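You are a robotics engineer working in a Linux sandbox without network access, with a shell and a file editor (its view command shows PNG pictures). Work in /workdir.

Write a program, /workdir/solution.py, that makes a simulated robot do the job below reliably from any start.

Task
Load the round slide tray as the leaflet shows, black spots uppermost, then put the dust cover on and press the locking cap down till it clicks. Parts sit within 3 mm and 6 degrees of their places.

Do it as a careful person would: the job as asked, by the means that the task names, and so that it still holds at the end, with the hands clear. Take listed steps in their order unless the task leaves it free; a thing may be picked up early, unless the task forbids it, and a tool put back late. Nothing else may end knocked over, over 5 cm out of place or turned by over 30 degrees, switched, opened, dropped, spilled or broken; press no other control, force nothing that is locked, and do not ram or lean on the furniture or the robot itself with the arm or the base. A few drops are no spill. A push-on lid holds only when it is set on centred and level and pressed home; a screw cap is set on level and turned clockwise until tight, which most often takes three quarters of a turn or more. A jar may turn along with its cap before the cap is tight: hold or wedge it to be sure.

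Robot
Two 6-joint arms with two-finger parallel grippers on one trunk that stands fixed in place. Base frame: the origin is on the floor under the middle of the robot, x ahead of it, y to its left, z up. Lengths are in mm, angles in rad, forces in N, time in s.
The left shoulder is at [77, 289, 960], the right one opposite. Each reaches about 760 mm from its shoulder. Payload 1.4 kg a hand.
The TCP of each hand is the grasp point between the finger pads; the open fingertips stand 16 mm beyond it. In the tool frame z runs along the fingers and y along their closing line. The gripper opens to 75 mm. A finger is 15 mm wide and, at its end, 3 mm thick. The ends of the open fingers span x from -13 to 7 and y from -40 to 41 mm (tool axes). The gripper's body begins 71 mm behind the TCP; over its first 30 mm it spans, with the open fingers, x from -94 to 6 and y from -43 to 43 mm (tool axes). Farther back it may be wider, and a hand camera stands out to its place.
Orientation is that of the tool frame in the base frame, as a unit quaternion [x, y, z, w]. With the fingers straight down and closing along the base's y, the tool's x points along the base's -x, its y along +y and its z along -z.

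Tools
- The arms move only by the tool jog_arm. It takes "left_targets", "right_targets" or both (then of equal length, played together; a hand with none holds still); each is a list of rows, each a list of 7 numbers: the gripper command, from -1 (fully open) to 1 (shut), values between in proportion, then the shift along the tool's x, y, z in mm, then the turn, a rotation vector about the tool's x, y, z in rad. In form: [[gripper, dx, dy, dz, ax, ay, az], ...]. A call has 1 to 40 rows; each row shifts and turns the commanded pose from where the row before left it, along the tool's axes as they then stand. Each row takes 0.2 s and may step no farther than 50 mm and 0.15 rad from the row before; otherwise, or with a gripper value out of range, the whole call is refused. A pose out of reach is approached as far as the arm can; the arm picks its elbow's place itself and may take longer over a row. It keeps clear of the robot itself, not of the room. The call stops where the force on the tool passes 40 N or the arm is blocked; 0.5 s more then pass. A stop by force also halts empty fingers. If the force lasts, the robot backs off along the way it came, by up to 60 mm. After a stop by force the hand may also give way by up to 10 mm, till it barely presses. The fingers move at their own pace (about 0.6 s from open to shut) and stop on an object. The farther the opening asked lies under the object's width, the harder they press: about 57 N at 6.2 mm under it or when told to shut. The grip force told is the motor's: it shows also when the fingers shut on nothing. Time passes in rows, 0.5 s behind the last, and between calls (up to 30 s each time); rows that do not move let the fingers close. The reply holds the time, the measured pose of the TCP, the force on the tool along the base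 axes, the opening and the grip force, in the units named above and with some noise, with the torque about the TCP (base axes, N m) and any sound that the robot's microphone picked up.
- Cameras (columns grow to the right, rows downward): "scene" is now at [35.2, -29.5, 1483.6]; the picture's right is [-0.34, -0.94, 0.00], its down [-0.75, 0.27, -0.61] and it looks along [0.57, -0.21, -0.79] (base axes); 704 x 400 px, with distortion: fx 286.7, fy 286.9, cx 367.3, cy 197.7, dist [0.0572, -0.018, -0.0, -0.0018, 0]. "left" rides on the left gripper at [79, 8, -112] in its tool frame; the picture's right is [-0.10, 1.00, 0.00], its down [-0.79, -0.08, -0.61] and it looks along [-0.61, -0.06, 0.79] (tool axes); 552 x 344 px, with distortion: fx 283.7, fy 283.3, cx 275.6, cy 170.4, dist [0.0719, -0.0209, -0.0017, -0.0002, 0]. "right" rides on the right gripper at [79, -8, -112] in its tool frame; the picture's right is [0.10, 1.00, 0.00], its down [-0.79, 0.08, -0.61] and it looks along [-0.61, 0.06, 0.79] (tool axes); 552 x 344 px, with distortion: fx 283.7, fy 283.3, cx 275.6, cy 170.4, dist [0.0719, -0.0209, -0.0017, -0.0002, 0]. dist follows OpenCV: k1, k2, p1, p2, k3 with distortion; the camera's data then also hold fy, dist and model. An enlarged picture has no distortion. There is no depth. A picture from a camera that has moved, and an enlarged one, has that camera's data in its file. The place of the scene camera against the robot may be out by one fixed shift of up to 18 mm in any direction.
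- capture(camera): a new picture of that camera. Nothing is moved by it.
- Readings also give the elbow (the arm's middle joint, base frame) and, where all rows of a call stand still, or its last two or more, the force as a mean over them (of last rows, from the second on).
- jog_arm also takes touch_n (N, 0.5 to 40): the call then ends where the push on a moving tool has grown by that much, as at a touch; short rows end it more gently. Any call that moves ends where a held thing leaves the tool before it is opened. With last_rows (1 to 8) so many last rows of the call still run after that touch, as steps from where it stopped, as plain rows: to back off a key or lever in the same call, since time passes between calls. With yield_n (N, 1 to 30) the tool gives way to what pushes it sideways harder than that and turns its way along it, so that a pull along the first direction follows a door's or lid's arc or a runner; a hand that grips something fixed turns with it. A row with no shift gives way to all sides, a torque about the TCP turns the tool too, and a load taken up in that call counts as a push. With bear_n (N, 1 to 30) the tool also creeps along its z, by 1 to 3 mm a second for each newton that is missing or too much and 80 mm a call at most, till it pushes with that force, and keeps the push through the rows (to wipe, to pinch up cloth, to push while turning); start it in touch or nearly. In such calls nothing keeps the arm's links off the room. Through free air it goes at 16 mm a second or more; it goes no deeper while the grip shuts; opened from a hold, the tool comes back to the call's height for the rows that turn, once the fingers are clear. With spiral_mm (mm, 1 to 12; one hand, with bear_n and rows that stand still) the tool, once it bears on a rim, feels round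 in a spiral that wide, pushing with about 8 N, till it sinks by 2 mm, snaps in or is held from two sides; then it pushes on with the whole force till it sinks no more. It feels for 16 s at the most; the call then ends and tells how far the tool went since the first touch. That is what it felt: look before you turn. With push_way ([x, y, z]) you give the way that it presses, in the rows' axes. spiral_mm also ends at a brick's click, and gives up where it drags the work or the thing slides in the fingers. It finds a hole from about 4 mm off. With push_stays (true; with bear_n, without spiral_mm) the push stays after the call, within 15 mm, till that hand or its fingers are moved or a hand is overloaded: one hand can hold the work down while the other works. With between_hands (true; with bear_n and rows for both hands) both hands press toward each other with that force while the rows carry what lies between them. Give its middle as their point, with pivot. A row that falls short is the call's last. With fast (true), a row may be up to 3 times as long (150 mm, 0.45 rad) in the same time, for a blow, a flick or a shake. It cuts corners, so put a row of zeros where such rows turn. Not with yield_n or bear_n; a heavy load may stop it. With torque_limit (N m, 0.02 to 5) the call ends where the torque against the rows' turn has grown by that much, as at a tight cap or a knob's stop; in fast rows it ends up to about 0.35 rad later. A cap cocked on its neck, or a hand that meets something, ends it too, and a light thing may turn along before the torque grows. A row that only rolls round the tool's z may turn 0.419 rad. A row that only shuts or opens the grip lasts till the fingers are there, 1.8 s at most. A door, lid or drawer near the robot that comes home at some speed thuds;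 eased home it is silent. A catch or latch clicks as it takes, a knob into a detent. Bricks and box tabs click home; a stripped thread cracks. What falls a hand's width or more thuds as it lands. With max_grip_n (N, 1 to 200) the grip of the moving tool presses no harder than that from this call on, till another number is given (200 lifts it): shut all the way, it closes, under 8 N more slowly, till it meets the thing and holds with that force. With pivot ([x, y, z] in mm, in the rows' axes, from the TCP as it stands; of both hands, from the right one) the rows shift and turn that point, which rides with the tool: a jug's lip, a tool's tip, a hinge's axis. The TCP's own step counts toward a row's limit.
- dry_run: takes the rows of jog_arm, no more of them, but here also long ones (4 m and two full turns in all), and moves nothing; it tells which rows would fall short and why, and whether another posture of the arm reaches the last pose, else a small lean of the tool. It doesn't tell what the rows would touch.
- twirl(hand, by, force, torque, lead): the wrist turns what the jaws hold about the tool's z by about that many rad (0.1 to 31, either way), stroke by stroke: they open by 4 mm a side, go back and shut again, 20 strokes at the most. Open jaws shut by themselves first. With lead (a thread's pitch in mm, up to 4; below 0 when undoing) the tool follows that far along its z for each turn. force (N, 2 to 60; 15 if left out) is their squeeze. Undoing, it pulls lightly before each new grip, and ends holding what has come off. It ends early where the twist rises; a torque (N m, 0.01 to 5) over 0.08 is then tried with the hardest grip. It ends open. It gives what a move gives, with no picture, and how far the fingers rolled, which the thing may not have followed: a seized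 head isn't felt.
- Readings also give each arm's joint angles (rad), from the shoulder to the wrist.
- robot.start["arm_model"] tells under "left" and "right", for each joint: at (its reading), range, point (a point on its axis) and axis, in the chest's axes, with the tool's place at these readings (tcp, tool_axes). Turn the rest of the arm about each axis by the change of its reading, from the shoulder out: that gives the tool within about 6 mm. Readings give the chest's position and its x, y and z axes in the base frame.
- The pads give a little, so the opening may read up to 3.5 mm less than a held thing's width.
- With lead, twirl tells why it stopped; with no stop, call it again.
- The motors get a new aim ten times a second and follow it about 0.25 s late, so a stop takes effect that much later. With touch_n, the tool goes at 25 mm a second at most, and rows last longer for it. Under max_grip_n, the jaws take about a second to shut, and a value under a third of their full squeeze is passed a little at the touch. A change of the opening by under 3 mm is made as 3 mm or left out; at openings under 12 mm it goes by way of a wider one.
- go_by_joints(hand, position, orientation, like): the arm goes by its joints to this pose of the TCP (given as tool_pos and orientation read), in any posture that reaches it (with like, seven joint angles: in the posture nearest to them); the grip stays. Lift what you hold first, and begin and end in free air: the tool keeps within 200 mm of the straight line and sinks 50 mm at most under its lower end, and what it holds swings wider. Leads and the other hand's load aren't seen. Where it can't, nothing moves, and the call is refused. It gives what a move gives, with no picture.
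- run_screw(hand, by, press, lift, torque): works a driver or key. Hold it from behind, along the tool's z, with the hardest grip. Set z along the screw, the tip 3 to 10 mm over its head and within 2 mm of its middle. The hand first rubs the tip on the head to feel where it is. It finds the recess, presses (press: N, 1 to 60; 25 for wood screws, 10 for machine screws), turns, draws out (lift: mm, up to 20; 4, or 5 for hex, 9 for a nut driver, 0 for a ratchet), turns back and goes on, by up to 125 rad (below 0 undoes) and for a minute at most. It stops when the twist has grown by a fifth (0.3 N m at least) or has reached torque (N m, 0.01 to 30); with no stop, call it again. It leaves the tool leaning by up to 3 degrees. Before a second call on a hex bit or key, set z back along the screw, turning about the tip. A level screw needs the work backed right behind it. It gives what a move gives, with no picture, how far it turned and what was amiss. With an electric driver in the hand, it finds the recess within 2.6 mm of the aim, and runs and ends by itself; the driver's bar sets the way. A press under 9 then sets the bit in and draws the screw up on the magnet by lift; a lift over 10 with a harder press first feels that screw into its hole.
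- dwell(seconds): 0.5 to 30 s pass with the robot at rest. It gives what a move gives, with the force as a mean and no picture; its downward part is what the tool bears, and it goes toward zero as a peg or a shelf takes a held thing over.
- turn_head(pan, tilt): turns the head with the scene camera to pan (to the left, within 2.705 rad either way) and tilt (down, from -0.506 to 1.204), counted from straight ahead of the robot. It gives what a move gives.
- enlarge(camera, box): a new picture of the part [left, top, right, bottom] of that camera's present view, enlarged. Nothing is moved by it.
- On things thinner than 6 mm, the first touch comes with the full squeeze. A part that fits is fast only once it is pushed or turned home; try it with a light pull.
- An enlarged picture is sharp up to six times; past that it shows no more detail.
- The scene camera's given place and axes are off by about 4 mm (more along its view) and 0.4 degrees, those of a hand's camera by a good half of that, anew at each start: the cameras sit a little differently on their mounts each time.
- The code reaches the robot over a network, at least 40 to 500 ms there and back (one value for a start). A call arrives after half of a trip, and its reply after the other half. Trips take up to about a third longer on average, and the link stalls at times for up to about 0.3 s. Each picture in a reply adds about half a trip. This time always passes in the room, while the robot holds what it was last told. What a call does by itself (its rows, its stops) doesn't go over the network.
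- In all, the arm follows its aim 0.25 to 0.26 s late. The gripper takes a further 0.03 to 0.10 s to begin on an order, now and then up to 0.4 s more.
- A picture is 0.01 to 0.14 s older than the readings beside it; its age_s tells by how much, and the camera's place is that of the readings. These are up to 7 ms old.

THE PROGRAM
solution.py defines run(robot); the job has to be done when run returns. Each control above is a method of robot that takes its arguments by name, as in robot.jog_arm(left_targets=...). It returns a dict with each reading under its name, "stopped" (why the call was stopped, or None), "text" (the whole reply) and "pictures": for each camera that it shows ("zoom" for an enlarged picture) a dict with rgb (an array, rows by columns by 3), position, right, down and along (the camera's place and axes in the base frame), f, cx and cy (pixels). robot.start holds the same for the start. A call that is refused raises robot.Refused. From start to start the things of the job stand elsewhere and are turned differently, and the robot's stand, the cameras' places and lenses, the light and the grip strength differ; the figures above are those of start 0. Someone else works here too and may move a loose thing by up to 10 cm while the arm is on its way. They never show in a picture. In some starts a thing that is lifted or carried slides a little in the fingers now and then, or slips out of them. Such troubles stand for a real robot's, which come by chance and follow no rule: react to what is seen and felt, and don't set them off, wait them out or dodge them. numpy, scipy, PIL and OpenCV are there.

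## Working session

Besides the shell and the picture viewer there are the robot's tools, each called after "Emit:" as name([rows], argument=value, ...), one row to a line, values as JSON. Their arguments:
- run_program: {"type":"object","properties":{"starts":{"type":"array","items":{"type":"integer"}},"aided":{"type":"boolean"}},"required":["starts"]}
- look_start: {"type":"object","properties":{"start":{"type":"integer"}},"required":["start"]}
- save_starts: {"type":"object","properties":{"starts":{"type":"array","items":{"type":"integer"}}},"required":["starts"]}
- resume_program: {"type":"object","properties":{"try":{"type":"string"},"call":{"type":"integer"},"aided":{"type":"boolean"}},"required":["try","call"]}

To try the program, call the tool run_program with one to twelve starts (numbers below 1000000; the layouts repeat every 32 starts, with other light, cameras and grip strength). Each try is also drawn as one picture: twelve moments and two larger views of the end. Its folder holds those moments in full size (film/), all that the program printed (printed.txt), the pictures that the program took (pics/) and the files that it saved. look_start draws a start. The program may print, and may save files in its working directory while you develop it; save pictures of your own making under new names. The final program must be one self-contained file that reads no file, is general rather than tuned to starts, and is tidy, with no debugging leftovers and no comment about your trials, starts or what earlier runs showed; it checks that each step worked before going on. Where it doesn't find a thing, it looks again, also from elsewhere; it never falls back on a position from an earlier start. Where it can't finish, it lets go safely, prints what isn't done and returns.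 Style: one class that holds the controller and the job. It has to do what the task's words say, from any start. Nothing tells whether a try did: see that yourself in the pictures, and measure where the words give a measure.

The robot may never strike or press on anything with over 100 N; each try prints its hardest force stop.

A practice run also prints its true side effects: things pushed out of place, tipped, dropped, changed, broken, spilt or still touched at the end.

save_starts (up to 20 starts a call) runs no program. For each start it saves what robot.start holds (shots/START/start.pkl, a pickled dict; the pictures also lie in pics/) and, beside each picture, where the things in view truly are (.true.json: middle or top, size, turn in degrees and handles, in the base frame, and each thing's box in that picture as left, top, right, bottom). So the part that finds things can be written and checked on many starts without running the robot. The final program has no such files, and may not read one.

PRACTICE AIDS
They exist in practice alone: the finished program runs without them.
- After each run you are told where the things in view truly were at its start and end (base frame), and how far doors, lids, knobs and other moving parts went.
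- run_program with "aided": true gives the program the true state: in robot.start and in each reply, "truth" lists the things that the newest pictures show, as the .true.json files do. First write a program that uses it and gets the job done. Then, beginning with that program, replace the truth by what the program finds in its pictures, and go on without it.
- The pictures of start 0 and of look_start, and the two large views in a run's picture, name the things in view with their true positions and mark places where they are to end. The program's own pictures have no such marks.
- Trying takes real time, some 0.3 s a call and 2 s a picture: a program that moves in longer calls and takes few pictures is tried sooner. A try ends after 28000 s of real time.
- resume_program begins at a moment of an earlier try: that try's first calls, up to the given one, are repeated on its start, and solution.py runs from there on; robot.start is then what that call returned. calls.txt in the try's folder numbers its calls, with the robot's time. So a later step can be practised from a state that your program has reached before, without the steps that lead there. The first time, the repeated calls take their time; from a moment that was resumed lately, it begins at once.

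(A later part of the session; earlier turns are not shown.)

```bash
cd /workdir; cat dev/p4_ctrl.py
```

```text
# ---------------------------------------------------------------- controller and job

HANDS = ("left", "right")
OTHER = {"left": "right", "right": "left"}
THINGS = ("tray", "rack", "cover", "cap") + ORDER

# What is estimated for an arm, with its scatter before the first look: the joints' offsets and
# gains, the foot's shift, the camera's shift and turn on its mount, and the tool's play, which
# changes as the arm moves. SAG is how far each joint gives per mm of lever beyond LEVER.
OFFSETS, GAINS, FOOT, MOUNT, PLAY = slice(0, 6), slice(6, 12), slice(12, 15), slice(15, 21), slice(21, 27)
ARM_DOUBT = np.array([0.015, 0.01, 0.01, 0.03, 0.035, 0.045] + [0.007] * 6 + [8, 5, 2]
                     + [1.7] * 3 + [0.003] * 3 + [0.9] * 3 + [0.003] * 3)
SAG, LEVER = np.array([0, 1.7e-5, 2.1e-5, 5e-5, 0, 0]), np.array([0, 400, 280, 120, 0, 0])
DOUBTS = {"left": ARM_DOUBT, "right": ARM_DOUBT, "scene": [10.0] * 3 + [0.006] * 3, "table": [2.0],
          **{thing: [0.0] * 6 for thing in THINGS}}

# How far a thing may shift and turn in its own frame, by what carries it.
ON_TABLE = np.array([25.0, 25.0, 0, 0, 0, 0.12])
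IN_SLOT = np.array([4.0, 0.7, 2.0, 0.03, 0.04, 0.015])
IN_PINCH = np.array([4.0, 0.15, 4.0, 0.006, 0.12, 0.006])
IN_GRIP = np.array([2.5, 2.5, 2.5, 0.04, 0.04, 0])
ON_PIN = np.array([2.0, 2.0, 8.0, 0.04, 0.04, 0])

# The least count and share of edge points that must agree for a thing to count as seen.
SEEN = {"tray": (40, 0.5), "rack": (30, 0.6), "cover": (25, 0.5), "cap": (13, 0.55), **dict.fromkeys(ORDER, (12, 0.5))}

# The height at which a hand crosses the table, and that of the leaflets that stand round the parts.
CROSSING, LEAFLET_TOP = TABLE + 160, TABLE + 285
COMPASS = radial(np.arange(24) * math.tau / 24)
# Where things are held: a slide in its own frame, the others by height over their foot.
SLIDE_HOLD, HOLDS = np.array([0, 0, 16.0]), {"cover": 28.5, "cap": 13.0, "tray": 75.0}
WIDTHS = {"cover": 2 * KNOB_R, "cap": 2 * CAP_R, "tray": 2 * PIN_R}
# Beyond this distance from an arm a thing is first drawn nearer, by the first of these grips that reaches it:
# tilt in degrees, height, how far short of its middle, least bend of the elbow. A flatter grip reaches
# farther, but must be higher to keep the camera off the table; a short one may squeeze the thing away.
FAR = 660.0
FLAT_GRIPS = {"cover": ((50, 29, -4, 0.7), (55, 29, -4, 0.6), (60, 29, -4, 0.5), (62, 30, -4, 0.45), (64, 33, -4, 0.42),
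                        (64, 33, -2, 0.4), (64, 33, 0, 0.38), (65, 35, 0, 0.36), (65, 35, 2, 0.36), (66, 37, 2, 0.36)),
              "cap": ((45, 13, 0, 0.6), (50, 13, 0, 0.5), (55, 15, 0, 0.45), (58, 18, 0, 0.4), (61, 22, 0, 0.34),
                      (61, 22, 4, 0.32)),
              "tray": ((50, 75, 0, 0.8), (60, 75, 0, 0.7), (70, 75, 0, 0.5), (75, 77, 0, 0.36))}
# The heights at which the cover and the cap end on the tray.
ON_TRAY = {"cover": 42.0, "cap": 76.0}


def name_of(thing):
    return thing + " slide" if thing in ORDER else thing


class SlideTrayJob:
    """Keeps an estimate of the arms and the parts, moves the arms by it, and does the job's steps."""

    def __init__(self, robot):
        self.robot, self.now = robot, robot.start
        self.arms = {hand: make_arm(robot.start, hand) for hand in HANDS}
        self.read, self.clicked, self.margin = {}, False, 16.0
        self.take(robot.start)
        self.aim = dict(self.read)
        self.lead = {hand: np.zeros(6) for hand in HANDS}
        self.jaws = {hand: robot.start[hand + "_width"] for hand in HANDS}
        self.lens = {hand: make_view(robot.start["pictures"][hand]) for hand in HANDS}
        self.mounts = {hand: inverse(self.read[hand]) @ self.lens[hand].pose for hand in HANDS}
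        for hand in HANDS:
            self.lens[hand].camera = hand
        ends = np.cumsum([len(doubt) for doubt in DOUBTS.values()])
        self.part = {name: np.arange(end - len(doubt), end) for (name, doubt), end in zip(DOUBTS.items(), ends)}
        self.forget()

    # ------------------------------------------------------------ the estimate

    def forget(self):
        self.doubt = np.diag(np.concatenate(list(DOUBTS.values())) ** 2)
        self.state = np.zeros(len(self.doubt))
        self.carrier, self.rest, self.freedom, self.origin = {}, {}, {}, {}
        self.ground, self.home, self.astray = np.abs(COMPASS) @ PLATE_HALF + 60, {}, set()

    @property
    def racked(self):
        """The tint of the slide in each slot of the rack that has one."""
        if ORDER[0] not in self.carrier:
            return dict.fromkeys(range(8), "any")
        return {round(self.rest[colour][1, 3] / RACK_PITCH + 3.5): colour
                for colour in ORDER if self.carrier[colour] == "rack"}

    @property
    def loaded(self):
        return [slot for slot, colour in enumerate(ORDER) if self.carrier.get(colour) == "tray"]

    def take(self, reply):
        self.now = reply
        self.clicked |= any(sound in str(reply.get("heard")) for sound in ("snap", "click"))
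        for hand in HANDS:
            rotation = Rotation.from_quat(reply[hand + "_orientation"]).as_matrix()
            self.read[hand] = frame(reply[hand + "_tool_pos"], rotation)

    def joints(self, hand):
        return np.array(self.now[hand + "_joint angles"])[JOINTS]

    def correction(self, hand, joints, state):
        """Takes a pose of the tool as it is read to where it truly is."""
        arm, values = self.arms[hand], state[self.part[hand]]
        read, slope = forward(arm, joints)
        error = values[OFFSETS] + values[GAINS] * (joints - arm.at) - SAG * (slope[2] + LEVER)
        return frame(values[FOOT]) @ forward(arm, joints + error)[0] @ inverse(read)

    def place(self, thing, state=None):
        """The true pose of a hand, the table or a thing."""
        state = self.state if state is None else state
        values = state[self.part[thing]]
        if thing == "table":
            return frame(Z * (TABLE + values[0]))
        if thing in HANDS:
            return self.correction(thing, self.joints(thing), state) @ self.read[thing] @ nudge(values[PLAY])
        return self.place(self.carrier[thing], state) @ self.rest[thing] @ nudge(values)

    def spot(self, thing):
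        return self.place(thing)[:3, 3]

    def held(self, hand):
        return next((thing for thing, carrier in self.carrier.items() if carrier == hand), None)

    def put(self, thing, carrier, pose, freedom, share=1.0, pivot=(0, 0, 0)):
        """Believe a thing to have this pose on a carrier, to within a share of its freedom about a pivot."""
        if carrier == "table":
            pose = upright([*pose[:2, 3], self.spot("table")[2]], heading(pose[:3, 0]))
        lever = np.eye(6)
        lever[:3, 3:] = np.cross(pivot, np.eye(3)).T
        self.carrier[thing], self.rest[thing] = carrier, inverse(self.place(carrier)) @ pose
        self.freedom[thing] = lever @ np.diag(freedom ** 2) @ lever.T
        part = self.part[thing]
        self.state[part] = self.doubt[part, :] = self.doubt[:, part] = 0
        self.loosen(thing, share)

    def stand(self, thing, base, target):
        """Believe a thing that a hand has left to stand with this pose on a base, and mark it to be looked for."""
        freedom = IN_SLOT if thing in ORDER else ON_TABLE if base == "table" else ON_PIN
        self.put(thing, base, self.place(base) @ target, freedom, 0.5)
        self.astray.add(thing)

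    def lose(self, thing):
        """Believe a thing that has slipped to be in its place on the tray if it was over it, else where it was."""
        target = seat(ORDER.index(thing)) if thing in ORDER else frame(Z * ON_TRAY[thing])
        over = np.linalg.norm((apply(self.place("tray"), target[:3, 3]) - self.spot(thing))[:2]) < 12
        self.stand(thing, *(("tray", target) if over else self.origin[thing]))

    def loosen(self, thing, share):
        """Allow that a thing has moved by this share of its freedom."""
        self.doubt[np.ix_(self.part[thing], self.part[thing])] += self.freedom[thing] * share ** 2

    def forget_play(self, hand, before):
        step = step_of(inverse(before) @ self.read[hand])
        kept = math.exp(-(np.linalg.norm(step[:3]) + 200 * np.linalg.norm(step[3:])) / 200)
        part = self.part[hand][PLAY]
        self.state[part] *= kept
        self.doubt[part, :] *= kept
        self.doubt[:, part] *= kept
        self.doubt[part, part] += (1 - kept ** 2) * ARM_DOUBT[PLAY] ** 2

    def eye(self, view, state):
        """The true pose of the camera that took the latest picture."""
        values = state[self.part[view.camera]]
        if view.camera == "scene":
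            return frame(values[:3]) @ view.read @ frame(rotation=turn(values[3:]))
        return self.place(view.camera, state) @ self.mounts[view.camera] @ nudge(values[MOUNT])

    def sight(self, view, thing, state):
        """A thing's pose in a camera's frame, and how that changes with the estimate."""
        chain = [thing]
        while chain[-1] in self.carrier:
            chain.append(self.carrier[chain[-1]])
        eye, pose = self.eye(view, state), self.place(thing, state)
        slope = np.zeros((6, len(state)))
        for name in {view.camera, *chain}:
            for i in self.part[name]:
                other = state + 1e-4 * (np.arange(len(state)) == i)
                moved_eye = self.eye(view, other) if name == view.camera else eye
                moved_pose = self.place(thing, other) if name in chain else pose
                slope[:, i] = step_of(inverse(pose) @ eye @ inverse(moved_eye) @ moved_pose) / 1e-4
        return inverse(eye) @ pose, slope

    def learn(self, view, thing, fit):
        """Work a fit into the estimate by an iterated Kalman step; a large surprise means the thing has moved."""
        measured = inverse(view.pose) @ fit.pose
        noise = np.diag([0.8 if view.camera == "scene" else 0.25] * 3 + [0.002 if thing == "tray" else 0.006] * 3) ** 2
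        state = self.state
        for _ in range(2):
            seen, slope = self.sight(view, thing, state)
            miss = step_of(inverse(seen) @ measured) + slope @ (state - self.state)
            for share in (0, 0.3, 1, 3) if state is self.state else (0,):
                self.loosen(thing, share)
                trust = np.linalg.solve(np.eye(6) + fit.firmness @ (slope @ self.doubt @ slope.T + noise), fit.firmness)
                self.trace("surprise", share, miss @ trust @ miss)
                if miss @ trust @ miss < 20:
                    break
            gain = self.doubt @ slope.T @ trust
            state = self.state + gain @ miss
        self.state = state
        self.doubt = self.doubt - gain @ slope @ self.doubt
        self.doubt = (self.doubt + self.doubt.T) / 2
        view.pose = self.eye(view, state)

    def trace(self, *args):
        pass

    # ------------------------------------------------------------ looking

    def picture(self, camera, box=None):
        if box is None:
            view = make_view(self.robot.capture(camera=camera)["pictures"][camera])
        else:
            view = make_view(self.robot.enlarge(camera=camera, box=box)["pictures"]["zoom"])
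        view.camera, view.read = camera, view.pose
        if camera in HANDS:
            self.read[camera] = view.read @ inverse(self.mounts[camera])
        view.pose = self.eye(view, self.state)
        self.mask(view)
        return view

    def close_up(self, view, points, margin):
        """A new picture of the part of an earlier view that holds these points, no finer than the models."""
        if view.camera in HANDS:
            view.pose = self.eye(view, self.state)
        size, pixels = np.array(view.clear.shape[::-1]), project(view, points)
        scale = view.f[0] / np.linalg.norm(points.mean(0) - view.pose[:3, 3])
        share = max(((np.ptp(pixels, axis=0) + 2 * margin * scale) / size).max(), 0.4 * scale, 1 / 6)
        if share > 0.75:
            return self.picture(view.camera)
        corner = np.clip((pixels.min(0) + pixels.max(0) - share * size) / 2, 0, size * (1 - share))
        return self.picture(view.camera, np.r_[corner, corner + share * size].astype(int).tolist())

    def mask(self, view, sought=None):
        """Mark what the robot's plate, the hands and their loads hide in a picture."""
        view.clear[:] = 1
        for y in np.arange(-10, 10) / 10:
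            piece = PLATE + PLATE_HALF * [(x, y + dy, z) for x in (0, 1) for dy in (0, 0.1) for z in (-1, 1)]
            if apply(inverse(view.pose), piece)[:, 2].min() > 5:
                blank(view, piece, 3)
        for hand in HANDS:
            load, tool = self.held(hand), self.place(hand)
            pieces = [apply(tool, piece) for piece in hand_pieces(max(self.now[hand + "_width"], 3.0))]
            if load and load == sought and hand == view.camera and load != "cover":
                pieces = []
            if load not in (None, sought, "cover"):
                pieces.append(apply(self.place(load), corners(load)))
            for piece in pieces:
                if apply(inverse(view.pose), piece)[:, 2].min() > 5:
                    blank(view, piece, 5 if hand == view.camera else 0 if load == sought == "cap" else 3)

    def outline(self, view, thing):
        """A thing's edge model, less what other things hide."""
        if thing not in ORDER:
            return {"tray": lambda eye: tray_edges(eye, self.loaded), "rack": lambda eye: rack_edges(eye, self.racked),
                    "cover": cover_edges, "cap": cap_edges}[thing]
        back = inverse(self.place(thing))
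        others = [back @ self.place(colour) for colour in ORDER if colour != thing]
        to_tray, to_rack = (inverse(back @ self.place(name)) for name in ("tray", "rack"))
        to_tool = inverse(back @ self.place(view.camera)) if self.carrier[thing] == view.camera else None

        def model(eye):
            edges = slide_edges(eye, thing)
            points = edges[:, :3]
            hidden = (np.abs(apply(to_rack, points)) < [RACK_HALF + 2, 145, RACK_TOP + 2]).all(1)
            for radius, top in ((TRAY_R, RIM_TOP + 1), (HUB_R + 1, HUB_TOP + 1), (PIN_R + 1, PIN_TOP + 1)):
                hidden |= behind_post(apply(to_tray, points), apply(to_tray, eye), radius, top)
            for other in others:
                hidden |= behind_slide(points, eye, other, 1.0)
            if to_tool is not None:
                hidden |= (apply(to_tool, points) @ [0.85, 0, 0.53]) < 15
            return edges[~hidden]
        return model

    def measure(self, view, thing):
        """Fit a thing to a picture near where it is believed to be.

        Gives True if it is seen there, False if it isn't, and None if too little of it could be in sight.
        """
        self.mask(view, thing)
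        model, (seen, slope) = self.outline(view, thing), self.sight(view, thing, self.state)
        if in_sight(view, apply(self.place(thing), model(inverse(seen)[:3, 3])[:, :3])).sum() < 1.4 * SEEN[thing][0]:
< truncated lines 282-327 >
...):
                return self.spot(thing)
        if thing in ORDER:
            return None
        covered = thing == "tray" and self.carrier.get("cover") == "tray"
        parts, yaws = pattern("covered tray" if covered else thing, self.racked)
        if thing == "tray" and thing in self.carrier:
            yaws = [heading(self.place(thing)[:3, 0])]
        taken = [self.spot(name) for name in ("tray", "cover") if self.carrier.get(name) == "table" and name != thing]
        for guess in search(view, parts, yaws, centre, half, 5):
            if any(np.linalg.norm((guess[:3, 3] - spot)[:2]) < TRAY_R for spot in taken):
                continue
            close = self.close_up(view, apply(guess, corners(thing)), 70)
            for pose in search(close, parts, yaws, guess[:3, 3], 50, 3, 2.0):
                for yaw in (0, 10, -10) if thing == "tray" else (0,):
                    saved = copy.deepcopy((self.state, self.doubt, self.rest, self.carrier, self.freedom, self.astray))
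                    self.put(thing, "table", pose @ upright(0 * Z, yaw * DEG), ON_TABLE, 0.3)
                    if self.measure(close, thing) and (thing != "rack" or self.sort_rack(close)):
                        self.note_ground(thing)
                        return apply(close.read @ inverse(close.pose), self.spot(thing))
                    self.state, self.doubt, self.rest, self.carrier, self.freedom, self.astray = saved
                    close.pose = self.eye(close, self.state)
        return None

    def note_ground(self, thing):
        """Note where a thing was found; the table round it and from there to the robot counts as free."""
        pose = self.place(thing)
        front = math.copysign(150, inverse(pose)[0, 3]) * X
        points = [berth(i)[:3, 3] + shift for i in (0, 7) for shift in (0, front)] if thing == "rack" else [0 * Z]
        self.ground = np.maximum(self.ground, (apply(pose, points) @ COMPASS.T).max(0) + 100)
        self.home[thing] = pose[:3, 3]

    def sort_rack(self, view):
        """Tell the slides in the rack apart, or check those that are known."""
        rack = self.place("rack")
        if "any" not in self.racked.values():
            return all(slide_shows(view, rack @ berth(i), colour) > 0.45 for i, colour in self.racked.items())
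        table = np.array([[slide_shows(view, rack @ berth(i), colour) for colour in ORDER] for i in range(8)])
        slots, colours = linear_sum_assignment(-table)
        if table[slots, colours].min() < 0.55:
            return False
        for i, k in zip(slots, colours):
            self.put(ORDER[k], "rack", rack @ berth(i), IN_SLOT, 0.4)
        return True

    def find(self, thing):
        """Find a thing with the scene camera, first near where it was, or failing that with the hands' cameras."""
        self.trace("find", thing)
        squares = [(np.r_[self.spot(thing)[:2], TABLE], 200)] if thing in self.carrier else []
        squares += [] if thing in ORDER else [(np.array([450, 0, TABLE]), 640)]
        self.park()
        for (centre, half), (pan, tilt) in itertools.product(squares, ((0.0, 1.0), (-0.5, 1.1), (0.5, 1.1))):
            self.take(self.robot.turn_head(pan=pan, tilt=tilt))
            spot = self.seek(thing, self.picture("scene"), centre, half)
            if spot is not None:
                return spot
        centre, half = squares[0]
        for hand in HANDS:
            foot = self.arms[hand].points[0]
            for point in (centre, np.r_[foot[:2] + [380, 0], TABLE], np.r_[foot[:2] * [1, 1.4] + [160, 0], TABLE]):
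                pose = self.viewpoint(hand, point, 400)
                if pose is not None:
                    self.reach(hand, pose)
                    spot = self.seek(thing, self.picture(hand), centre, half)
                    if spot is not None:
                        return spot
            self.park(hand)
        raise RuntimeError(f"the {name_of(thing)} was not found")

    def inspect(self, hand, thing, swing=0.0, tilt=20 * DEG, distance=260):
        """Take a hand's camera to a thing on the table, if it can get a view of it, and check it."""
        for more in (0, 70, 140):
            pose = self.viewpoint(hand, self.spot(thing) + Z * 20, distance + more, swing, tilt)
            if pose is not None:
                self.reach(hand, pose)
                return self.check(hand, thing)

    # ------------------------------------------------------------ choosing poses

    def command(self, hand, pose, guess=None):
        """The pose to read and the joint angles at which the tool truly has this pose; no angles if out of reach."""
        joints = solve_joints(self.arms[hand], pose, guess)
        if joints is None:
            return inverse(self.correction(hand, self.joints(hand), self.state)) @ pose, None
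        read = inverse(self.correction(hand, joints, self.state)) @ pose
        return read, solve_joints(self.arms[hand], read, joints)

    def room(self, points, but=None):
        """How far each of these points is from the things on the table and on the tray."""
        things = [thing for thing, carrier in self.carrier.items()
                  if carrier in ("table", "tray") and but not in (thing, carrier)]
        return np.min([distance_to(thing, apply(inverse(self.place(thing)), points)) for thing in things]
                      + [np.full(len(points), np.inf)], axis=0)

    def reachable(self, hand, *poses, slack=0.1, bend=0.55, low=False, but=None):
        """Whether the arm has these poses clear of everything, with this slack in its joints and bend in its elbow.

        A low pose may have the hand's camera just over the table. Under the height of the leaflets,
        which lean away from the parts, the hand has to stay over the free ground.
        """
        for pose in poses:
            balls, radii = apply(pose, HAND_BALLS[:, :3]), HAND_BALLS[:, 3]
            heights = balls[:, 2] - TABLE
            to_edge = (self.ground - balls @ COMPASS.T).min(1)
            to_leaflets = np.maximum(to_edge + 0.25 * heights, balls[:, 2] - LEAFLET_TOP)
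            to_plate = np.linalg.norm(from_plate(balls), axis=1)
            to_rest = np.min([heights + 15 * low, self.room(balls, but), to_plate], axis=0)
            if (to_leaflets < radii).any() or (to_rest - radii)[2:].min() < 6:
                return False
        return all(self.in_range(hand, pose, slack, bend) for pose in poses)

    def in_range(self, hand, pose, slack, bend):
        """Whether the joints allow a pose, and the robot's own guard against touching itself does."""
        arm, (read, joints) = self.arms[hand], self.command(hand, pose)
        if joints is None or joints[2] < bend:
            return False
        if np.minimum(joints - arm.limits[:, 0], arm.limits[:, 1] - joints).min() < slack:
            return False
        balls = apply(read, HAND_BALLS[:, :3])
        to_foot = np.linalg.norm((balls - arm.points[0])[:, :2], axis=1) - 50 - HAND_BALLS[:, 3]
        to_plate = np.linalg.norm(from_plate(apply(read, HAND_SKIN)), axis=1)
        return min(to_foot.min(), to_plate.min()) >= self.margin + 50 * slack

    def bearing(self, hand, point):
        return heading(point - self.arms[hand].points[0])

    def distance(self, hand, thing):
        return np.linalg.norm((self.spot(thing) - self.arms[hand].points[0])[:2])

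    def nearest(self, thing):
        return sorted(HANDS, key=lambda hand: self.distance(hand, thing))

    def viewpoint(self, hand, point, distance, swing=0.0, tilt=20 * DEG, apart_from=None):
        """A pose within reach whose camera has this point in the clear part of its picture, or None."""
        mount = self.mounts[hand]
        target = apply(mount, unit(np.array([0, -0.3, 1])) * distance)
        ways = [(a, b) for a in np.arange(-90, 91, 15) * DEG for b in np.arange(-30, 51, 10) * DEG]
        for other_swing, other_tilt in sorted(ways, key=lambda way: abs(way[0] - swing) + 1.2 * abs(way[1] - tilt)):
            rotation = pointing(self.bearing(hand, point) + other_swing, other_tilt)
            pose = frame(point - rotation @ target, rotation)
            if pose[2, 3] > TABLE + 95 and (apart_from is None or hand_gap(pose, apart_from) > 110):
                if self.reachable(hand, pose):
                    return pose
        return None

    # ------------------------------------------------------------ moving

    def jog(self, hand, poses, rest=2, **options):
        """Play commanded poses as rows; breaks off the step if the arm stops or falls short, or a load is lost."""
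        rows, before, short = [], self.read[hand], 0.0
        for pose in poses + [None] * rest:
            start = self.aim[hand]
            pose = start if pose is None else pose
            step = step_of(inverse(start) @ pose)
            count = int(max(np.linalg.norm(step[:3]) / 48, np.linalg.norm(step[3:]) / 0.145)) + 1
            for share in np.arange(1, count + 1) / count:
                stop = between(start, pose, share)
                rows.append([np.clip(1 - self.jaws[hand] / 37.5, -1, 1), *step_of(inverse(self.aim[hand]) @ stop)])
                self.aim[hand] = stop
        for first in range(0, len(rows), 40):
            targets = {hand + "_targets": np.round(rows[first:first + 40], 6).tolist()}
            self.take(self.robot.jog_arm(**targets, **options))
            if self.now["stopped"] or "out of reach" in self.now["text"]:
                self.trace("stopped", self.now["stopped"])
                short = apart(self.aim[hand], self.read[hand])
                self.aim[hand], self.lead[hand] = self.read[hand], np.zeros(6)
                break
        self.forget_play(hand, before)
        for side in HANDS:
            load = self.held(side)
            if load and self.now[side + "_width"] < (0.8 if load in ORDER else 10):
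                self.lose(load)
                raise InterruptedError(f"the {name_of(load)} slipped out of the {side} hand")
        if self.now["stopped"]:
            raise InterruptedError(f"the {hand} arm was stopped: {self.now['stopped']}")
        if poses and (short > 20 or "robot's body" in self.now["text"]):
            self.margin += 4
            raise InterruptedError(f"the {hand} arm fell short")

    def move(self, hand, *poses, pace=12.0, **options):
        """Take the tool in straight lines through these true poses."""
        way, last, lead = [], self.aim[hand], self.lead[hand]
        for pose in poses:
            goal = frame(lead[:3]) @ self.command(hand, pose, self.joints(hand))[0] @ frame(rotation=turn(lead[3:]))
            way += [between(last, goal, share) for share in eased(int(apart(last, goal) / pace) + 1)]
            last = goal
        self.jog(hand, way, **options)

    def reach(self, hand, pose, pace=32.0):
        """Cross the table to a true pose: up, over by the joints' way, and down."""
        arm, here = self.arms[hand], self.place(hand)
        stops = [pose]
        if np.linalg.norm((pose - here)[:2, 3]) > 40:
            first, last = (raised(end, max(0, CROSSING - end[2, 3])) for end in (here, pose))
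            middle = between(first, last, 0.5)
            stops = [stop for stop in (first, middle, last) if self.reachable(hand, stop, slack=0.03, bend=0.4)] + stops
        joints = [solve_joints(arm, self.aim[hand], self.joints(hand))]
        joints += [self.command(hand, stop)[1] for stop in stops]
        if joints[-1] is None:
            raise InterruptedError(f"a pose is out of the {hand} arm's reach")
        joints = np.array([self.joints(hand) if angles is None else angles for angles in joints])
        lengths = [apart(forward(arm, a)[0], forward(arm, b)[0], 330) + 0.01 for a, b in zip(joints, joints[1:])]
        marks = np.r_[0, np.cumsum(np.maximum(lengths, 250 * np.abs(np.diff(joints, axis=0)).max(1)))]
        way = [forward(arm, [np.interp(share * marks[-1], marks, column) for column in joints.T])[0]
               for share in eased(int(marks[-1] / pace) + 1)]
        self.lead[hand] = np.zeros(6)
        self.jog(hand, way, rest=3)
        self.trace("lag", apart(self.aim[hand], self.read[hand]))
        if 7 < apart(self.aim[hand], self.read[hand]) < 60:
            self.realign(hand)
        if apart(self.aim[hand], self.read[hand]) > 35:
            self.aim[hand] = self.read[hand]
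            raise InterruptedError(f"the {hand} arm did not arrive")

    def realign(self, hand):
        """Command the aim outright: rows are relative, and a stop or a shortfall moves the pose they start from."""
        aim = self.aim[hand]
        with contextlib.suppress(self.robot.Refused):
            self.take(self.robot.go_by_joints(
                hand=hand, position=aim[:3, 3].tolist(), like=list(self.now[hand + "_joint angles"]),
                orientation=Rotation.from_matrix(aim[:3, :3]).as_quat().tolist()))
        self.trace("realigned", hand, apart(self.aim[hand], self.read[hand]))

    def settle(self, hand, pose, within, gaps=(14, 6), point=PINCH, back=Z, twist=0.022):
        """Bring a point of the tool to where the pose has it, within (across, closing line, height).

        The tool trails its command by the joints' friction, which stays alike while they keep their
        direction; so it halts at these gaps before the pose to learn how far the command must lead.
        """
        across = unit(np.cross(pose[:3, 1], Z))
        axes = np.array([across, np.cross(Z, across), Z])
        for gap in (*gaps, 0):
            goal = frame(back * gap) @ pose
            for _ in range(4):
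                self.move(hand, goal, rest=1)
                tool = self.place(hand)
                miss = axes @ (apply(goal, point) - apply(tool, point))
                lean = turn_of(tool[:3, :3].T @ goal[:3, :3])
                self.trace("settle", gap, miss, lean)
                if not gap and np.all(np.abs(miss) <= within) and np.linalg.norm(lean) < twist:
                    return
                mend = np.clip(miss, -8, 8) * (1 if gap else np.abs(miss) > np.array(within) * 0.6)
                shift = mend @ axes - tool[:3, :3] @ np.cross(lean, point)
                self.lead[hand] = self.lead[hand] + 0.75 * np.r_[shift, lean]
                if gap and np.linalg.norm(miss[:2]) < 7:
                    break

    def grip(self, hand, width, force=200):
        self.jaws[hand] = width
        self.jog(hand, [], rest=1, max_grip_n=force)
        return self.now[hand + "_width"]

    def park(self, *hands):
        """Take hands (by default both) up and aside, out of the scene camera's way."""
        for hand in hands or HANDS:
            azimuth = (50 if hand == "left" else -50) * DEG
            foot = self.arms[hand].points[0] * [1, 1, 0]
            pose = frame(foot + 230 * radial(np.array(azimuth)) + Z * (TABLE + 330), pointing(azimuth, 30 * DEG))
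            if np.linalg.norm(self.spot(hand) - pose[:3, 3]) > 25:
                self.reach(hand, pose)
```

```bash
cd /workdir; grep VAR runs/065_start54/trace.txt runs/065_start54/printed.txt | cut -c1-330; sed -n 275,335p dev/p4_ctrl.py
```

```text
runs/065_start54/trace.txt:VAR 0 0 9 down [ 0.5 -0.8 -6.6] [-1.0, 1.3, 1.5] 0 pull [-13.    5.6  -6.2] [2.8, -0.3, 2.4] 2 MOVED -4.0 of -25
runs/065_start54/trace.txt:VAR 0 0 18 down [-0.   0.1 -7.3] [0.7, -0.4, 6.8] 0 pull [-2.   0.6 -6.7] [3.0, -0.4, 5.7] 5 MOVED -1.3 of -25
runs/065_start54/trace.txt:VAR 12 0 14 down [ 0.4 -0.3 -5.6] [-1.1, -0.6, 5.2] 12 pull [-1.7  0.9 -5.5] [1.4, -0.6, 2.4] 17 MOVED -2.0 of -25
runs/065_start54/trace.txt:VAR 25 0 16 down [ 1.  -0.5 -5.3] [-2.1, -0.4, 8.9] 25 pull [-1.9  1.3 -4.6] [2.4, -2.2, 0.9] 30 MOVED -3.1 of -25
runs/065_start54/trace.txt:VAR 25 0 40 down [ 26.6 -10.8  -6.6] [-6.7, 3.4, 16.6] 31 pull [ 24.5 -10.5  -5.8] [1.6, -0.4, 9.4] 36 MOVED 12.8 of -25
runs/065_start54/trace.txt:VAR 45 0 20 down [14.8 -5.9 -4.5] [-0.7, -0.4, 3.7] 49 pull [ 36.8 -14.3  -4.7] [-1.6, 0.8, 4.9] 49 MOVED 13.2 of 25
runs/065_start54/trace.txt:VAR 45 0 50 down [ 39.2 -12.2  -6.3] [-2.9, 1.0, 9.9] 55 pull [21.6 -5.9 -6.1] [1.6, -0.5, 6.4] 57 MOVED 13.4 of -25
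runs/065_start54/trace.txt:VAR -20 0 16 False
runs/065_start54/trace.txt:VAR 25 90 18 down [ 5.9 -3.  -7.8] [0.6, 0.1, 3.6] 27 pull [ 29.7 -13.1  -8. ] [-2.7, 1.0, 3.6] 27 MOVED 30.6 of 25
runs/065_start54/trace.txt:VAR 50 90 22 down [ 8.2 -4.3 -8.7] [-1.0, 1.0, 4.1] 53 pull [-10.9   4.1  -8.4] [1.1, -1.3, 0.9] 54 MOVED -4.0 of -25
        """Fit a thing to a picture near where it is believed to be.

        Gives True if it is seen there, False if it isn't, and None if too little of it could be in sight.
        """
        self.mask(view, thing)
        model, (seen, slope) = self.outline(view, thing), self.sight(view, thing, self.state)
        if in_sight(view, apply(self.place(thing), model(inverse(seen)[:3, 3])[:, :3])).sum() < 1.4 * SEEN[thing][0]:
            self.trace("out of sight", thing)
            return None
        spread = slope @ self.doubt @ slope.T + self.freedom[thing] / 2 + np.diag([0.6] * 3 + [0.004] * 3) ** 2
        fit = match(view, self.place(thing), model, spread)
        if thing == "rack" and fit.share < 0.8:  # its slides may lean, so go by its slots alone
            self.trace("slots", fit.share)
            fit = match(view, fit.pose, lambda eye: rack_edges(eye, self.racked, False), spread, 0)
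        self.trace("fit", view, thing, fit, model)
        if fit.share < SEEN[thing][1]:
            return False
        if fit.agree < SEEN[thing][0]:
            return None
        if thing == "tray" and self.carrier.get("cover", "table") == "table":
            steps = tray_steps(view, fit.pose, self.loaded)
            if steps:
                self.trace("steps", steps)
                fit = match(view, fit.pose @ upright(0 * Z, steps * PITCH), model, spread)
                self.put(thing, "table", fit.pose, ON_TABLE)
                if fit.share < SEEN[thing][1]:
                    return False
        self.learn(view, thing, fit)
        self.astray.discard(thing)
        return True

    def look(self, hand, *things):
        """Measure these things in one picture of a hand's camera; gives the first that is missing, if any."""
        points = np.vstack([apply(self.place(thing), corners(thing)) for thing in things])
        view = self.close_up(self.lens[hand], points, 25)
        return next((thing for thing in things if self.measure(view, thing) is False), None)

    def check(self, hand, *things):
        """Look at these things, and break off the step if one that isn't in a hand has gone."""
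        missing = self.look(hand, *things)
        if missing and self.carrier[missing] not in HANDS:
            self.astray.update({missing, self.carrier[missing]} - {"table"})
            raise InterruptedError(f"the {name_of(missing)} is not where it was")

    def seek(self, thing, view, centre, half):
        """Look for a thing in its place on another; else search a square of the table and check close-ups.

        Gives the thing's place by that camera's own data, or None.
        """
        base = self.carrier.get(thing, "table")
        if base != "table":
            close = self.close_up(view, apply(self.place(base), corners(base)), 40)
            if self.measure(close, base) and self.measure(close, thing):
                return self.spot(thing)
        if thing in ORDER:
            return None
        covered = thing == "tray" and self.carrier.get("cover") == "tray"
        parts, yaws = pattern("covered tray" if covered else thing, self.racked)
        if thing == "tray" and thing in self.carrier:
            yaws = [heading(self.place(thing)[:3, 0])]
        taken = [self.spot(name) for name in ("tray", "cover") if self.carrier.get(name) == "table" and name != thing]
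```

```bash
cd /workdir/dev; cat y2.py; cat y1.py; cat wrap.py; cat p3_arm.py; grep -n "KNOB_R\|COVER_R\|PIN_R" p2_models.py | head -20; cat sm.sh; cat final.py; cat build.sh
```

```text
from wrap import *
def make(*variants):
  def go(j):
    h='right'; home=None
    for tilt,hold,short in variants:
        j.grip(h,66); j.loosen('cover',1); j.inspect(h,'cover',0,40*DEG)
        s=j.spot('cover'); az=j.bearing(h,s); u=radial(np.array(az))
        def rep(t):
            print('  ',t,'pinch',apply(j.place(h),PINCH)-s,j.now[h+'_width'],'elbow',j.joints(h)[2],'tilt',round(math.acos(-j.place(h)[2,2])/DEG,1))
        g=taking(s-short*u+Z*hold,az,tilt*DEG); q=j.command(h,g)[1]
        print('VAR',tilt,hold,short,round(j.distance(h,'cover'),1),None if q is None else round(q[2],2))
        j.reach(h,backed(g,70))
        j.settle(h,g,(3,2,2),(22,8),back=-g[:3,2]); rep(0)
        j.take(j.robot.dwell(seconds=1)); rep('dwell')
        for w in (44,37):
            j.grip(h,w); rep(f'w{w}')
        j.grip(h,66); rep('open'); j.move(h,backed(g,40))
  return go
from wrap import *
import sys
j=Dev.__new__(Dev); j.__dict__.update(pickle.load(open('/workdir/runs/055_start987654/snap_287_cover.pkl','rb')))
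log=pickle.load(open('/workdir/runs/055_start987654/log.pkl','rb')); j.now=log[83]['now']
h='right'; arm=j.arms[h]; print(arm.points,arm.limits.T, j.spot('cover'), j.distance(h,'cover'))
foot=arm.points[0]
for tilt,hold in ((55,29),(58,29),(60,29),(61,29),(62,30),(63,31),(64,33),(66,36),(70,47)):
    out=[]
    for bend in (0.7,0.6,0.5,0.45,0.4,0.36,0.32,0.29):
        best=0
        for d in range(660,760):
            pose=taking(np.r_[foot[0]+d,foot[1],TABLE+hold],0,tilt*DEG)
            q=solve_joints(arm,pose)
            if q is not None and q[2]>=bend: best=d; qq=q
        out.append(best)
    print(tilt,hold,out,np.round(qq,2).tolist())
import sys,pickle,time,copy,traceback; sys.path.insert(0,'/workdir/dev')
from sol import *
np.set_printoptions(precision=1,suppress=True,linewidth=190)
NAMES={'tray':'round slide tray','cover':'dust cover','cap':'locking cap','rack':'slide sorter',**{c:c+' slide' for c in ORDER}}
class Spy:
    def __init__(s,robot): s.r=robot; s.start=robot.start; s.Refused=robot.Refused; s.n=0; s.truth={}
    def __getattr__(s,name):
        f=getattr(s.r,name)
        def g(**k):
            out=f(**k); s.n+=1
            for t in out.get('truth') or []: s.truth[t['name']]=t
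            for line in out['text'].split('\n'):
                if not line.startswith(('clock','left_','right_','chest','head pan','left joints','right joints')) and name not in('capture','enlarge') and line.strip(): print('   TEXT',s.n,line[:400])
            return out
        return g
class Dev(SlideTrayJob):
    verbose=True
    def __init__(s,robot,snap=None):
        s.log=[]
        if snap: s.robot=Spy(robot); s.now=robot.start; s.restore(snap)
        else: super().__init__(Spy(robot))
    def picture(s,camera,box=None):
        v=super().picture(camera,box); v.n=len(s.log); w=copy.copy(v); w.smooth=None; w.layers={}; s.log.append(dict(view=w,tag=' '+camera[0],now={k:x for k,x in s.now.items() if k not in('text','pictures')},marks=[],
            places={t:s.place(t) for t in HANDS+tuple(s.carrier)},pose0=v.pose.copy(),loaded=list(s.loaded),racked=dict(s.racked),truth=copy.deepcopy(s.robot.truth),snap=s.snap())); return v
    def snap(s): return copy.deepcopy({k:v for k,v in s.__dict__.items() if k not in('log','robot','now','lens','jog')})
    def tag(s,t,**k): s.log[-1]['tag']+=t; s.log[-1].update(k)
    def trace(s,kind,*a):
        if kind=='fit':
            view,thing,fit,model=a; i=view.n; e=s.log[i]; e['view'].pose=view.pose
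            e['tag']+=' '+thing; e['marks'].append(project(view,apply(fit.pose,model(apply(inverse(fit.pose),view.pose[:3,3]))[:,:3])))
            d=step_of(inverse(s.place(thing))@fit.pose)
            print(f"#{i} {view.camera} {thing} n={fit.agree} share={fit.share:.2f}",d[:3],d[3:]/DEG)
        elif kind=='settle':
            if s.verbose: print('    settle',a[0],a[1],a[2]/DEG)
        elif kind=='lag':
            if a[0]>18: print('    LAG',round(a[0]))
        elif kind=='surprise':
            if a[1]>20: print('    surprise',a[0],round(a[1]))
        elif kind=='MISHAP':
            print(f"[{s.robot.n}] t={s.now['clock']} MISHAP",*a); s.mark('mishap')
            for c in ('left','right','scene'): s.picture(c)
        elif kind=='stopped':
            print(f'[{s.robot.n}] STOPPED',s.now['stopped'])
        else: print(f"[{s.robot.n}] t={s.now['clock']}",kind,*[np.round(x,2) if isinstance(x,(float,np.ndarray)) else x for x in a])
    def save(s):
        pickle.dump(s.log,open('log.pkl','wb'))
    def mark(s,name):
        pickle.dump(s.snap()|dict(lens=s.lens),open(f'snap_{s.robot.n}_{name}.pkl','wb')); s.trace('MARK',name)
    def restore(s,path):
        now=s.now; s.__dict__.update(pickle.load(open(path,'rb'))); s.take(now); s.robot.n=int(path.split('snap_')[1].split('_')[0])
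    def load(s,slot):
        s.mark(f'slot{slot}'); return super().load(slot)
    def fit_cover(s):
        s.mark('cover'); return super().fit_cover()
    def lock_cap(s):
        s.mark('cap'); return super().lock_cap()
    def cal(s):
        for h in HANDS:
            x=s.state[s.part[h]]; print(h,'off',x[OFFSETS]/DEG,'gain%',x[GAINS]*100,'foot',x[FOOT],'mount',x[MOUNT][:3],x[MOUNT][3:]/DEG)
        print('scene',s.state[s.part['scene']][:3],'table',s.state[s.part['table']])
def dev(robot,go,snap=None):
    out=sys.stdout; sys.stdout=open('trace.txt','w',buffering=1); j=Dev(robot,snap); t0=time.process_time()
    try:
        go(j)
    except Exception: traceback.print_exc(file=sys.stdout); print(traceback.format_exc()[-300:],file=out)
    finally:
        if j.now['clock']<1e9 and 'released cap' not in open('trace.txt').read():
            for c in ('left','right','scene'): j.picture(c)
        j.cal(); print('cpu',time.process_time()-t0,'clock',j.now['clock'],'calls',j.robot.n,'pics',len(j.log)); j.save(); sys.stdout=out


# ---------------------------------------------------------------- the arms

JOINTS = [0, 1, 3, 4, 5, 6]

# The point of the tool that takes hold.
PINCH = np.array([0.0, 0.0, 11.0])
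# Balls (x, y, z, radius) that enclose a hand with its camera and wrist, in the tool frame.
HAND_BALLS = np.array([(-3, 0, 0, 14), (-25, 0, -35, 32), (-44, 0, -85, 56), (-44, 0, -140, 45), (-44, 0, -190, 50),
                       (-44, 0, -240, 50), (35, 0, -120, 22), (79, 0, -112, 20)], float)
# Points all over an open gripper and its camera.
HAND_SKIN = np.unique(np.vstack(
    [(piece[:, None] + piece).reshape(-1, 3) / 2 for piece in hand_pieces(56)]
    + [HAND_BALLS[-1, :3] + 20 * unit(np.array(way)) for way in itertools.product((-1, 0, 1), repeat=3) if any(way)]
), axis=0)
# The middle and the half sizes of the plate that the arms stand on.
PLATE, PLATE_HALF = np.array([0, 0, 823.0]), np.array([162, 440, 30.0])


def make_arm(start, hand):
    model = start["arm_model"][hand]
    chest = frame(start["chest position"], square(np.array(start["chest axes"]).T))
    return SimpleNamespace(
        at=np.array(model["at"])[JOINTS], limits=np.array(model["range"])[JOINTS],
        points=apply(chest, np.array(model["point"])[JOINTS]),
        axes=unit(np.array(model["axis"])[JOINTS]) @ chest[:3, :3].T,
        tool=chest @ frame(model["tcp"], square(np.array(model["tool_axes"]).T)))


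def forward(arm, joints):
    """The tool's pose, and how it shifts and turns with each joint."""
    pose, points, axes = np.eye(4), np.zeros((6, 3)), np.zeros((6, 3))
    for i, (point, axis) in enumerate(zip(arm.points, arm.axes)):
        points[i], axes[i] = apply(pose, point), pose[:3, :3] @ axis
        rotation = turn(axis * (joints[i] - arm.at[i]))
        pose = pose @ frame(point - rotation @ point, rotation)
    pose = pose @ arm.tool
    return pose, np.vstack([np.cross(axes, pose[:3, 3] - points).T, axes.T])


def solve_joints(arm, pose, guess=None):
    """Joint angles for a pose of the tool, with the elbow up; None if it is out of reach."""
    if guess is None:
        guess = [heading(pose[:3, 3] - arm.points[0]) * arm.axes[0, 2], 0.8, 1.2, 0.7, 1.57, 0.0]
    joints, scale = np.array(guess, float), np.array([1.0] * 3 + [200.0] * 3)
    for _ in range(30):
        now, slope = forward(arm, joints)
        miss = np.r_[pose[:3, 3] - now[:3, 3], turn_of(pose[:3, :3] @ now[:3, :3].T)] * scale
        if np.linalg.norm(miss) < 0.05:
            return joints
        slope = slope * scale[:, None]
        step = np.linalg.solve(slope.T @ slope + 20 * np.eye(6), slope.T @ miss)
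        joints = joints + step * min(1, 0.5 / np.abs(step).max())
        joints[2] = max(joints[2], 0.28)
    return None


def hand_gap(first, second):
    """The free space between two hands with these poses."""
    gaps = np.linalg.norm(apply(first, HAND_BALLS[:, :3])[:, None] - apply(second, HAND_BALLS[:, :3]), axis=2)
    return (gaps - HAND_BALLS[:, 3:] - HAND_BALLS[:, 3]).min()


def from_plate(points):
    """The shortest ways from the robot's plate to these points."""
    return points - np.clip(points, PLATE - PLATE_HALF, PLATE + PLATE_HALF)


def taking(point, azimuth, tilt):
    """The pose of a tool that takes hold at this point."""
    return frame(point, pointing(azimuth, tilt)) @ frame(-PINCH)


def eased(count):
    """Shares of a way, in so many steps, with a soft start and end."""
    even = np.arange(1, count + 1) / count
    return even if count < 3 else 0.35 * even + 0.65 * (1 - np.cos(math.pi * even)) / 2


def apart(first, last, lever=250):
    """How far two poses are apart, with a turn counted by its way at the end of a lever."""
    step = step_of(inverse(first) @ last)
    return max(np.linalg.norm(step[:3]), lever * np.linalg.norm(step[3:]))


def between(first, last, share):
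    step = step_of(inverse(first) @ last)
    return first @ nudge(step * share)
61:    return drum_edges(eye, COVER_R, 0, COVER_TOP, 96, "clear")
71:                       "cover": (COVER_R, COVER_R, 0, COVER_TOP), "cap": (CAP_R, CAP_R, 0, CAP_TOP)
78:    sizes = [(TRAY_R, 0, RIM_TOP), (HUB_R, 0, HUB_TOP), (PIN_R, 0, PIN_TOP)] if thing == "tray" else corners(thing)[-1:]
# short summary of traces
for d in /workdir/runs/$(printf %03d $1)_start${2:-*}; do echo "== $d"; awk '/STOPPED|TEXT|Error|cpu|steps|MISHAP|released c|LAG|Not done|Gave up|no watcher|realigned|drag|pressing/{print} /share=/{split($5,a,"="); if(a[2]<0.55 && $2!="scene")print} /entered/{split($0,a,"["); n=split(a[4],b," "); if(b[n]+0>7)print}' $d/trace.txt | grep -v "^\[[0-9]\]\|^\[1[01]\]\|heard: snap$" | cut -c1-${3:-170}; done
# builds the self-contained program
import re,sys
s=open('/workdir/dev/sol.py').read()
s=s.replace('''    def trace(self, *args):
        pass

''','')
out=[l for l in s.split('\n') if 'self.trace(' not in l]
s='\n'.join(out)
compile(s,'x','exec')
open(sys.argv[1] if len(sys.argv)>1 else '/workdir/solution.py','w').write(s)
cd /workdir/dev; cat p[0-9]_*.py > sol.py
```

```bash
cd /workdir/dev; grep -n "^[A-Z_, ]* = " p1_geom.py p2_models.py | head -40; python3 y1.py; cat ../runs/064_start192/trace.txt | sed -n 1,200p | grep -v "^    settle" | cut -c1-200 | tail -45; ls ../runs/064_start192; ls old | head; grep -l "draw_near" *.py
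```

```text
p1_geom.py:19:ORDER = ("blue", "yellow", "red", "white", "green", "orange", "purple", "pink")
p1_geom.py:22:TABLE = 740.0
p1_geom.py:23:SLIDE, SLIDE_THICK = 50.0, 3.0
p1_geom.py:24:TRAY_R, TRAY_TOP, RIM_R, RIM_TOP = 88.0, 31.2, 83.0, 33.2
p1_geom.py:25:SLOT_R, SLOT_HALF, SLOT_FLOOR, PITCH = 57.0, 2.05, 6.0, math.pi / 6
p1_geom.py:26:HUB_R, HUB_TOP, PIN_R, PIN_TOP = 19.8, 57.2, 6.0, 88.0
p1_geom.py:27:RACK_PITCH, RACK_TOP, RACK_HALF, RACK_FLOOR, RACK_GAP = 36.0, 22.0, 33.0, 6.0, 4.6
p1_geom.py:28:COVER_R, COVER_TOP, KNOB_R = 92.2, 18.0, 20.0
p1_geom.py:29:CAP_R, CAP_TOP = 12.6, 20.0
p1_geom.py:32:TINTS = {"bright": None, "blue": (36, 66, 142), "yellow": (209, 180, 50), "red": (130, 23, 20),
p1_geom.py:35:LAYERS = list(TINTS)
p1_geom.py:37:X, Y, Z = np.eye(3)
p1_geom.py:38:SLIDE_HALF, FILM_HALF = np.array([SLIDE, SLIDE_THICK, SLIDE]) / 2, np.array([18, 2.4, 13])
p1_geom.py:39:DEG = math.pi / 180
p1_geom.py:40:PROBE = np.array([0.1] * 3 + [0.001] * 3)
[[  60.  -299.7  919.3]
 [  77.2 -289.4  960.2]
 [ 136.9 -253.7 1214.8]
 [ 353.3 -124.2 1209.5]
 [ 387.  -104.1 1135.4]
 [ 352.9 -124.3 1100.2]] [[-2.6 -1.5  0.  -1.5  0.  -2.1]
 [ 3.   2.1  3.1  1.5  3.1  2.1]] [ 798.3 -307.8  739.9] 738.3812453368749
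55 29 [703, 708, 712, 713, 715, 715, 716, 716] [-0.0, 1.54, 0.35, 0.29, 1.57, -0.0]
58 29 [712, 717, 721, 722, 723, 724, 725, 725] [-0.0, 1.56, 0.34, 0.23, 1.57, -0.0]
60 29 [717, 722, 726, 728, 729, 730, 730, 731] [-0.0, 1.6, 0.3, 0.2, 1.57, -0.0]
61 29 [720, 725, 729, 730, 732, 732, 733, 733] [-0.0, 1.58, 0.35, 0.15, 1.57, -0.0]
62 30 [722, 728, 732, 733, 734, 735, 736, 736] [-0.0, 1.6, 0.32, 0.14, 1.57, -0.0]
63 31 [725, 730, 734, 736, 737, 738, 738, 738] [-0.0, 1.58, 0.36, 0.1, 1.57, -0.0]
64 33 [727, 733, 737, 738, 739, 740, 741, 741] [-0.0, 1.6, 0.33, 0.1, 1.57, -0.0]
66 36 [732, 737, 741, 743, 744, 745, 745, 746] [-0.0, 1.62, 0.31, 0.06, 1.57, -0.0]
70 47 [741, 746, 750, 752, 753, 754, 754, 755] [-0.0, 1.62, 0.31, -0.02, 1.57, -0.0]
#6 right tray n=274 share=0.89 [ 0.6  1.4 -0.1] [ 0.1  0.  -0.2]
#7 right tray n=285 share=0.93 [0.1 0.5 1.3] [ 0.1 -0.  -0. ]
[19] t=48.3 find tray
#9 scene tray n=351 share=0.89 [0.6 0.8 0.1] [-0.   0.1  0. ]
[22] t=49.6 find rack
#11 scene rack n=212 share=0.92 [ 0.9 -0.6 -0.1] [ 0.  -0.1  0. ]
[25] t=51.9 find cover
#13 scene cover n=87 share=0.92 [-7.8  6.3  0.3] [ 0.   0.1 -0.3]
[28] t=54.8 find cap
#15 scene cap n=48 share=0.92 [-5.9 -1.  -0. ] [-0.  0. -0.]
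[31] t=57.2 MARK cover
#16 right cover n=8 share=0.10 [-3.  -0.9 -1.4] [ 0.1  0.  -0.8]
[34] t=64.8 MISHAP the cover is not where it was
[34] t=64.8 MARK mishap
Mishap: the cover is not where it was.
[37] t=64.8 find cover
#21 scene cover n=86 share=0.91 [-6.3  5.1  0.2] [0.  0.  1.9]
#22 right cover n=8 share=0.12 [-38.2 -13.7  -1. ] [ 0.   0.2 -0. ]
[44] t=80.4 MISHAP the cover is not where it was
[44] t=80.4 MARK mishap
Mishap: the cover is not where it was.
[47] t=80.4 find cover
#27 scene cover n=88 share=0.93 [-6.4  5.2  0.3] [-0.   0.1 -1.5]
#28 right cover n=7 share=0.07 [52.9 60.2  1.4] [ 0.1 -0.2  0. ]
[54] t=95.9 MISHAP the cover is not where it was
[54] t=95.9 MARK mishap
Mishap: the cover is not where it was.
[57] t=95.9 find cover
#33 scene cover n=89 share=0.94 [-6.2  5.1  0.2] [0.  0.  2.2]
#34 right cover n=0 share=0.00 [-3.3 -1.1 -1. ] [ 0.   0.1 -0.1]
[64] t=111.5 MISHAP the cover is not where it was
[64] t=111.5 MARK mishap
Mishap: the cover is not where it was.
[67] t=111.5 find cover
#39 scene cover n=86 share=0.91 [-6.1  5.1  0.1] [0.  0.  2.3]
#40 right cover n=5 share=0.05 [62.  43.1  1.5] [ 0.1 -0.2  0.1]
[74] t=127.3 MISHAP the cover is not where it was
[74] t=127.3 MARK mishap
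Mishap: the cover is not where it was.
[77] t=127.3 find cover
#45 scene cover n=89 share=0.94 [-6.3  5.1  0.2] [0. 0. 1.]
left off [ 0.4 -0.1 -0.1 -1.2  2.2  0.3] gain% [-0.6 -0.   0.1  0.1  0.1 -0.1] foot [ 2.3 -5.3 -0.1] mount [-1.7  0.4  2.1] [ 0. -0.  0.]
right off [-0.5  0.1  0.  -0.5 -0.3  0.8] gain% [-0.2  0.1 -0.1  0.1  0.2  0.2] foot [ 4.9 -2.1 -0.2] mount [-0.7  0.   0.5] [-0. -0.  0.]
scene [ 9.5 12.  -3.4] table [0.4]
cpu 16.358795039 clock 135.4 calls 84 pics 49
calls.txt
film
film.png
log.pkl
pics
printed.txt
snap_31_cover.pkl
snap_34_mishap.pkl
snap_44_mishap.pkl
snap_54_mishap.pkl
snap_64_mishap.pkl
snap_74_mishap.pkl
solution.py
trace.txt
p1_geom.py
p2_models.py
p3_arm.py
p4_ctrl.py
p5_job.py
sol_c6.py
wrap.py
e4.py
final_a.py
final_v1.py
gen.py
p5_job.py
sol.py
```

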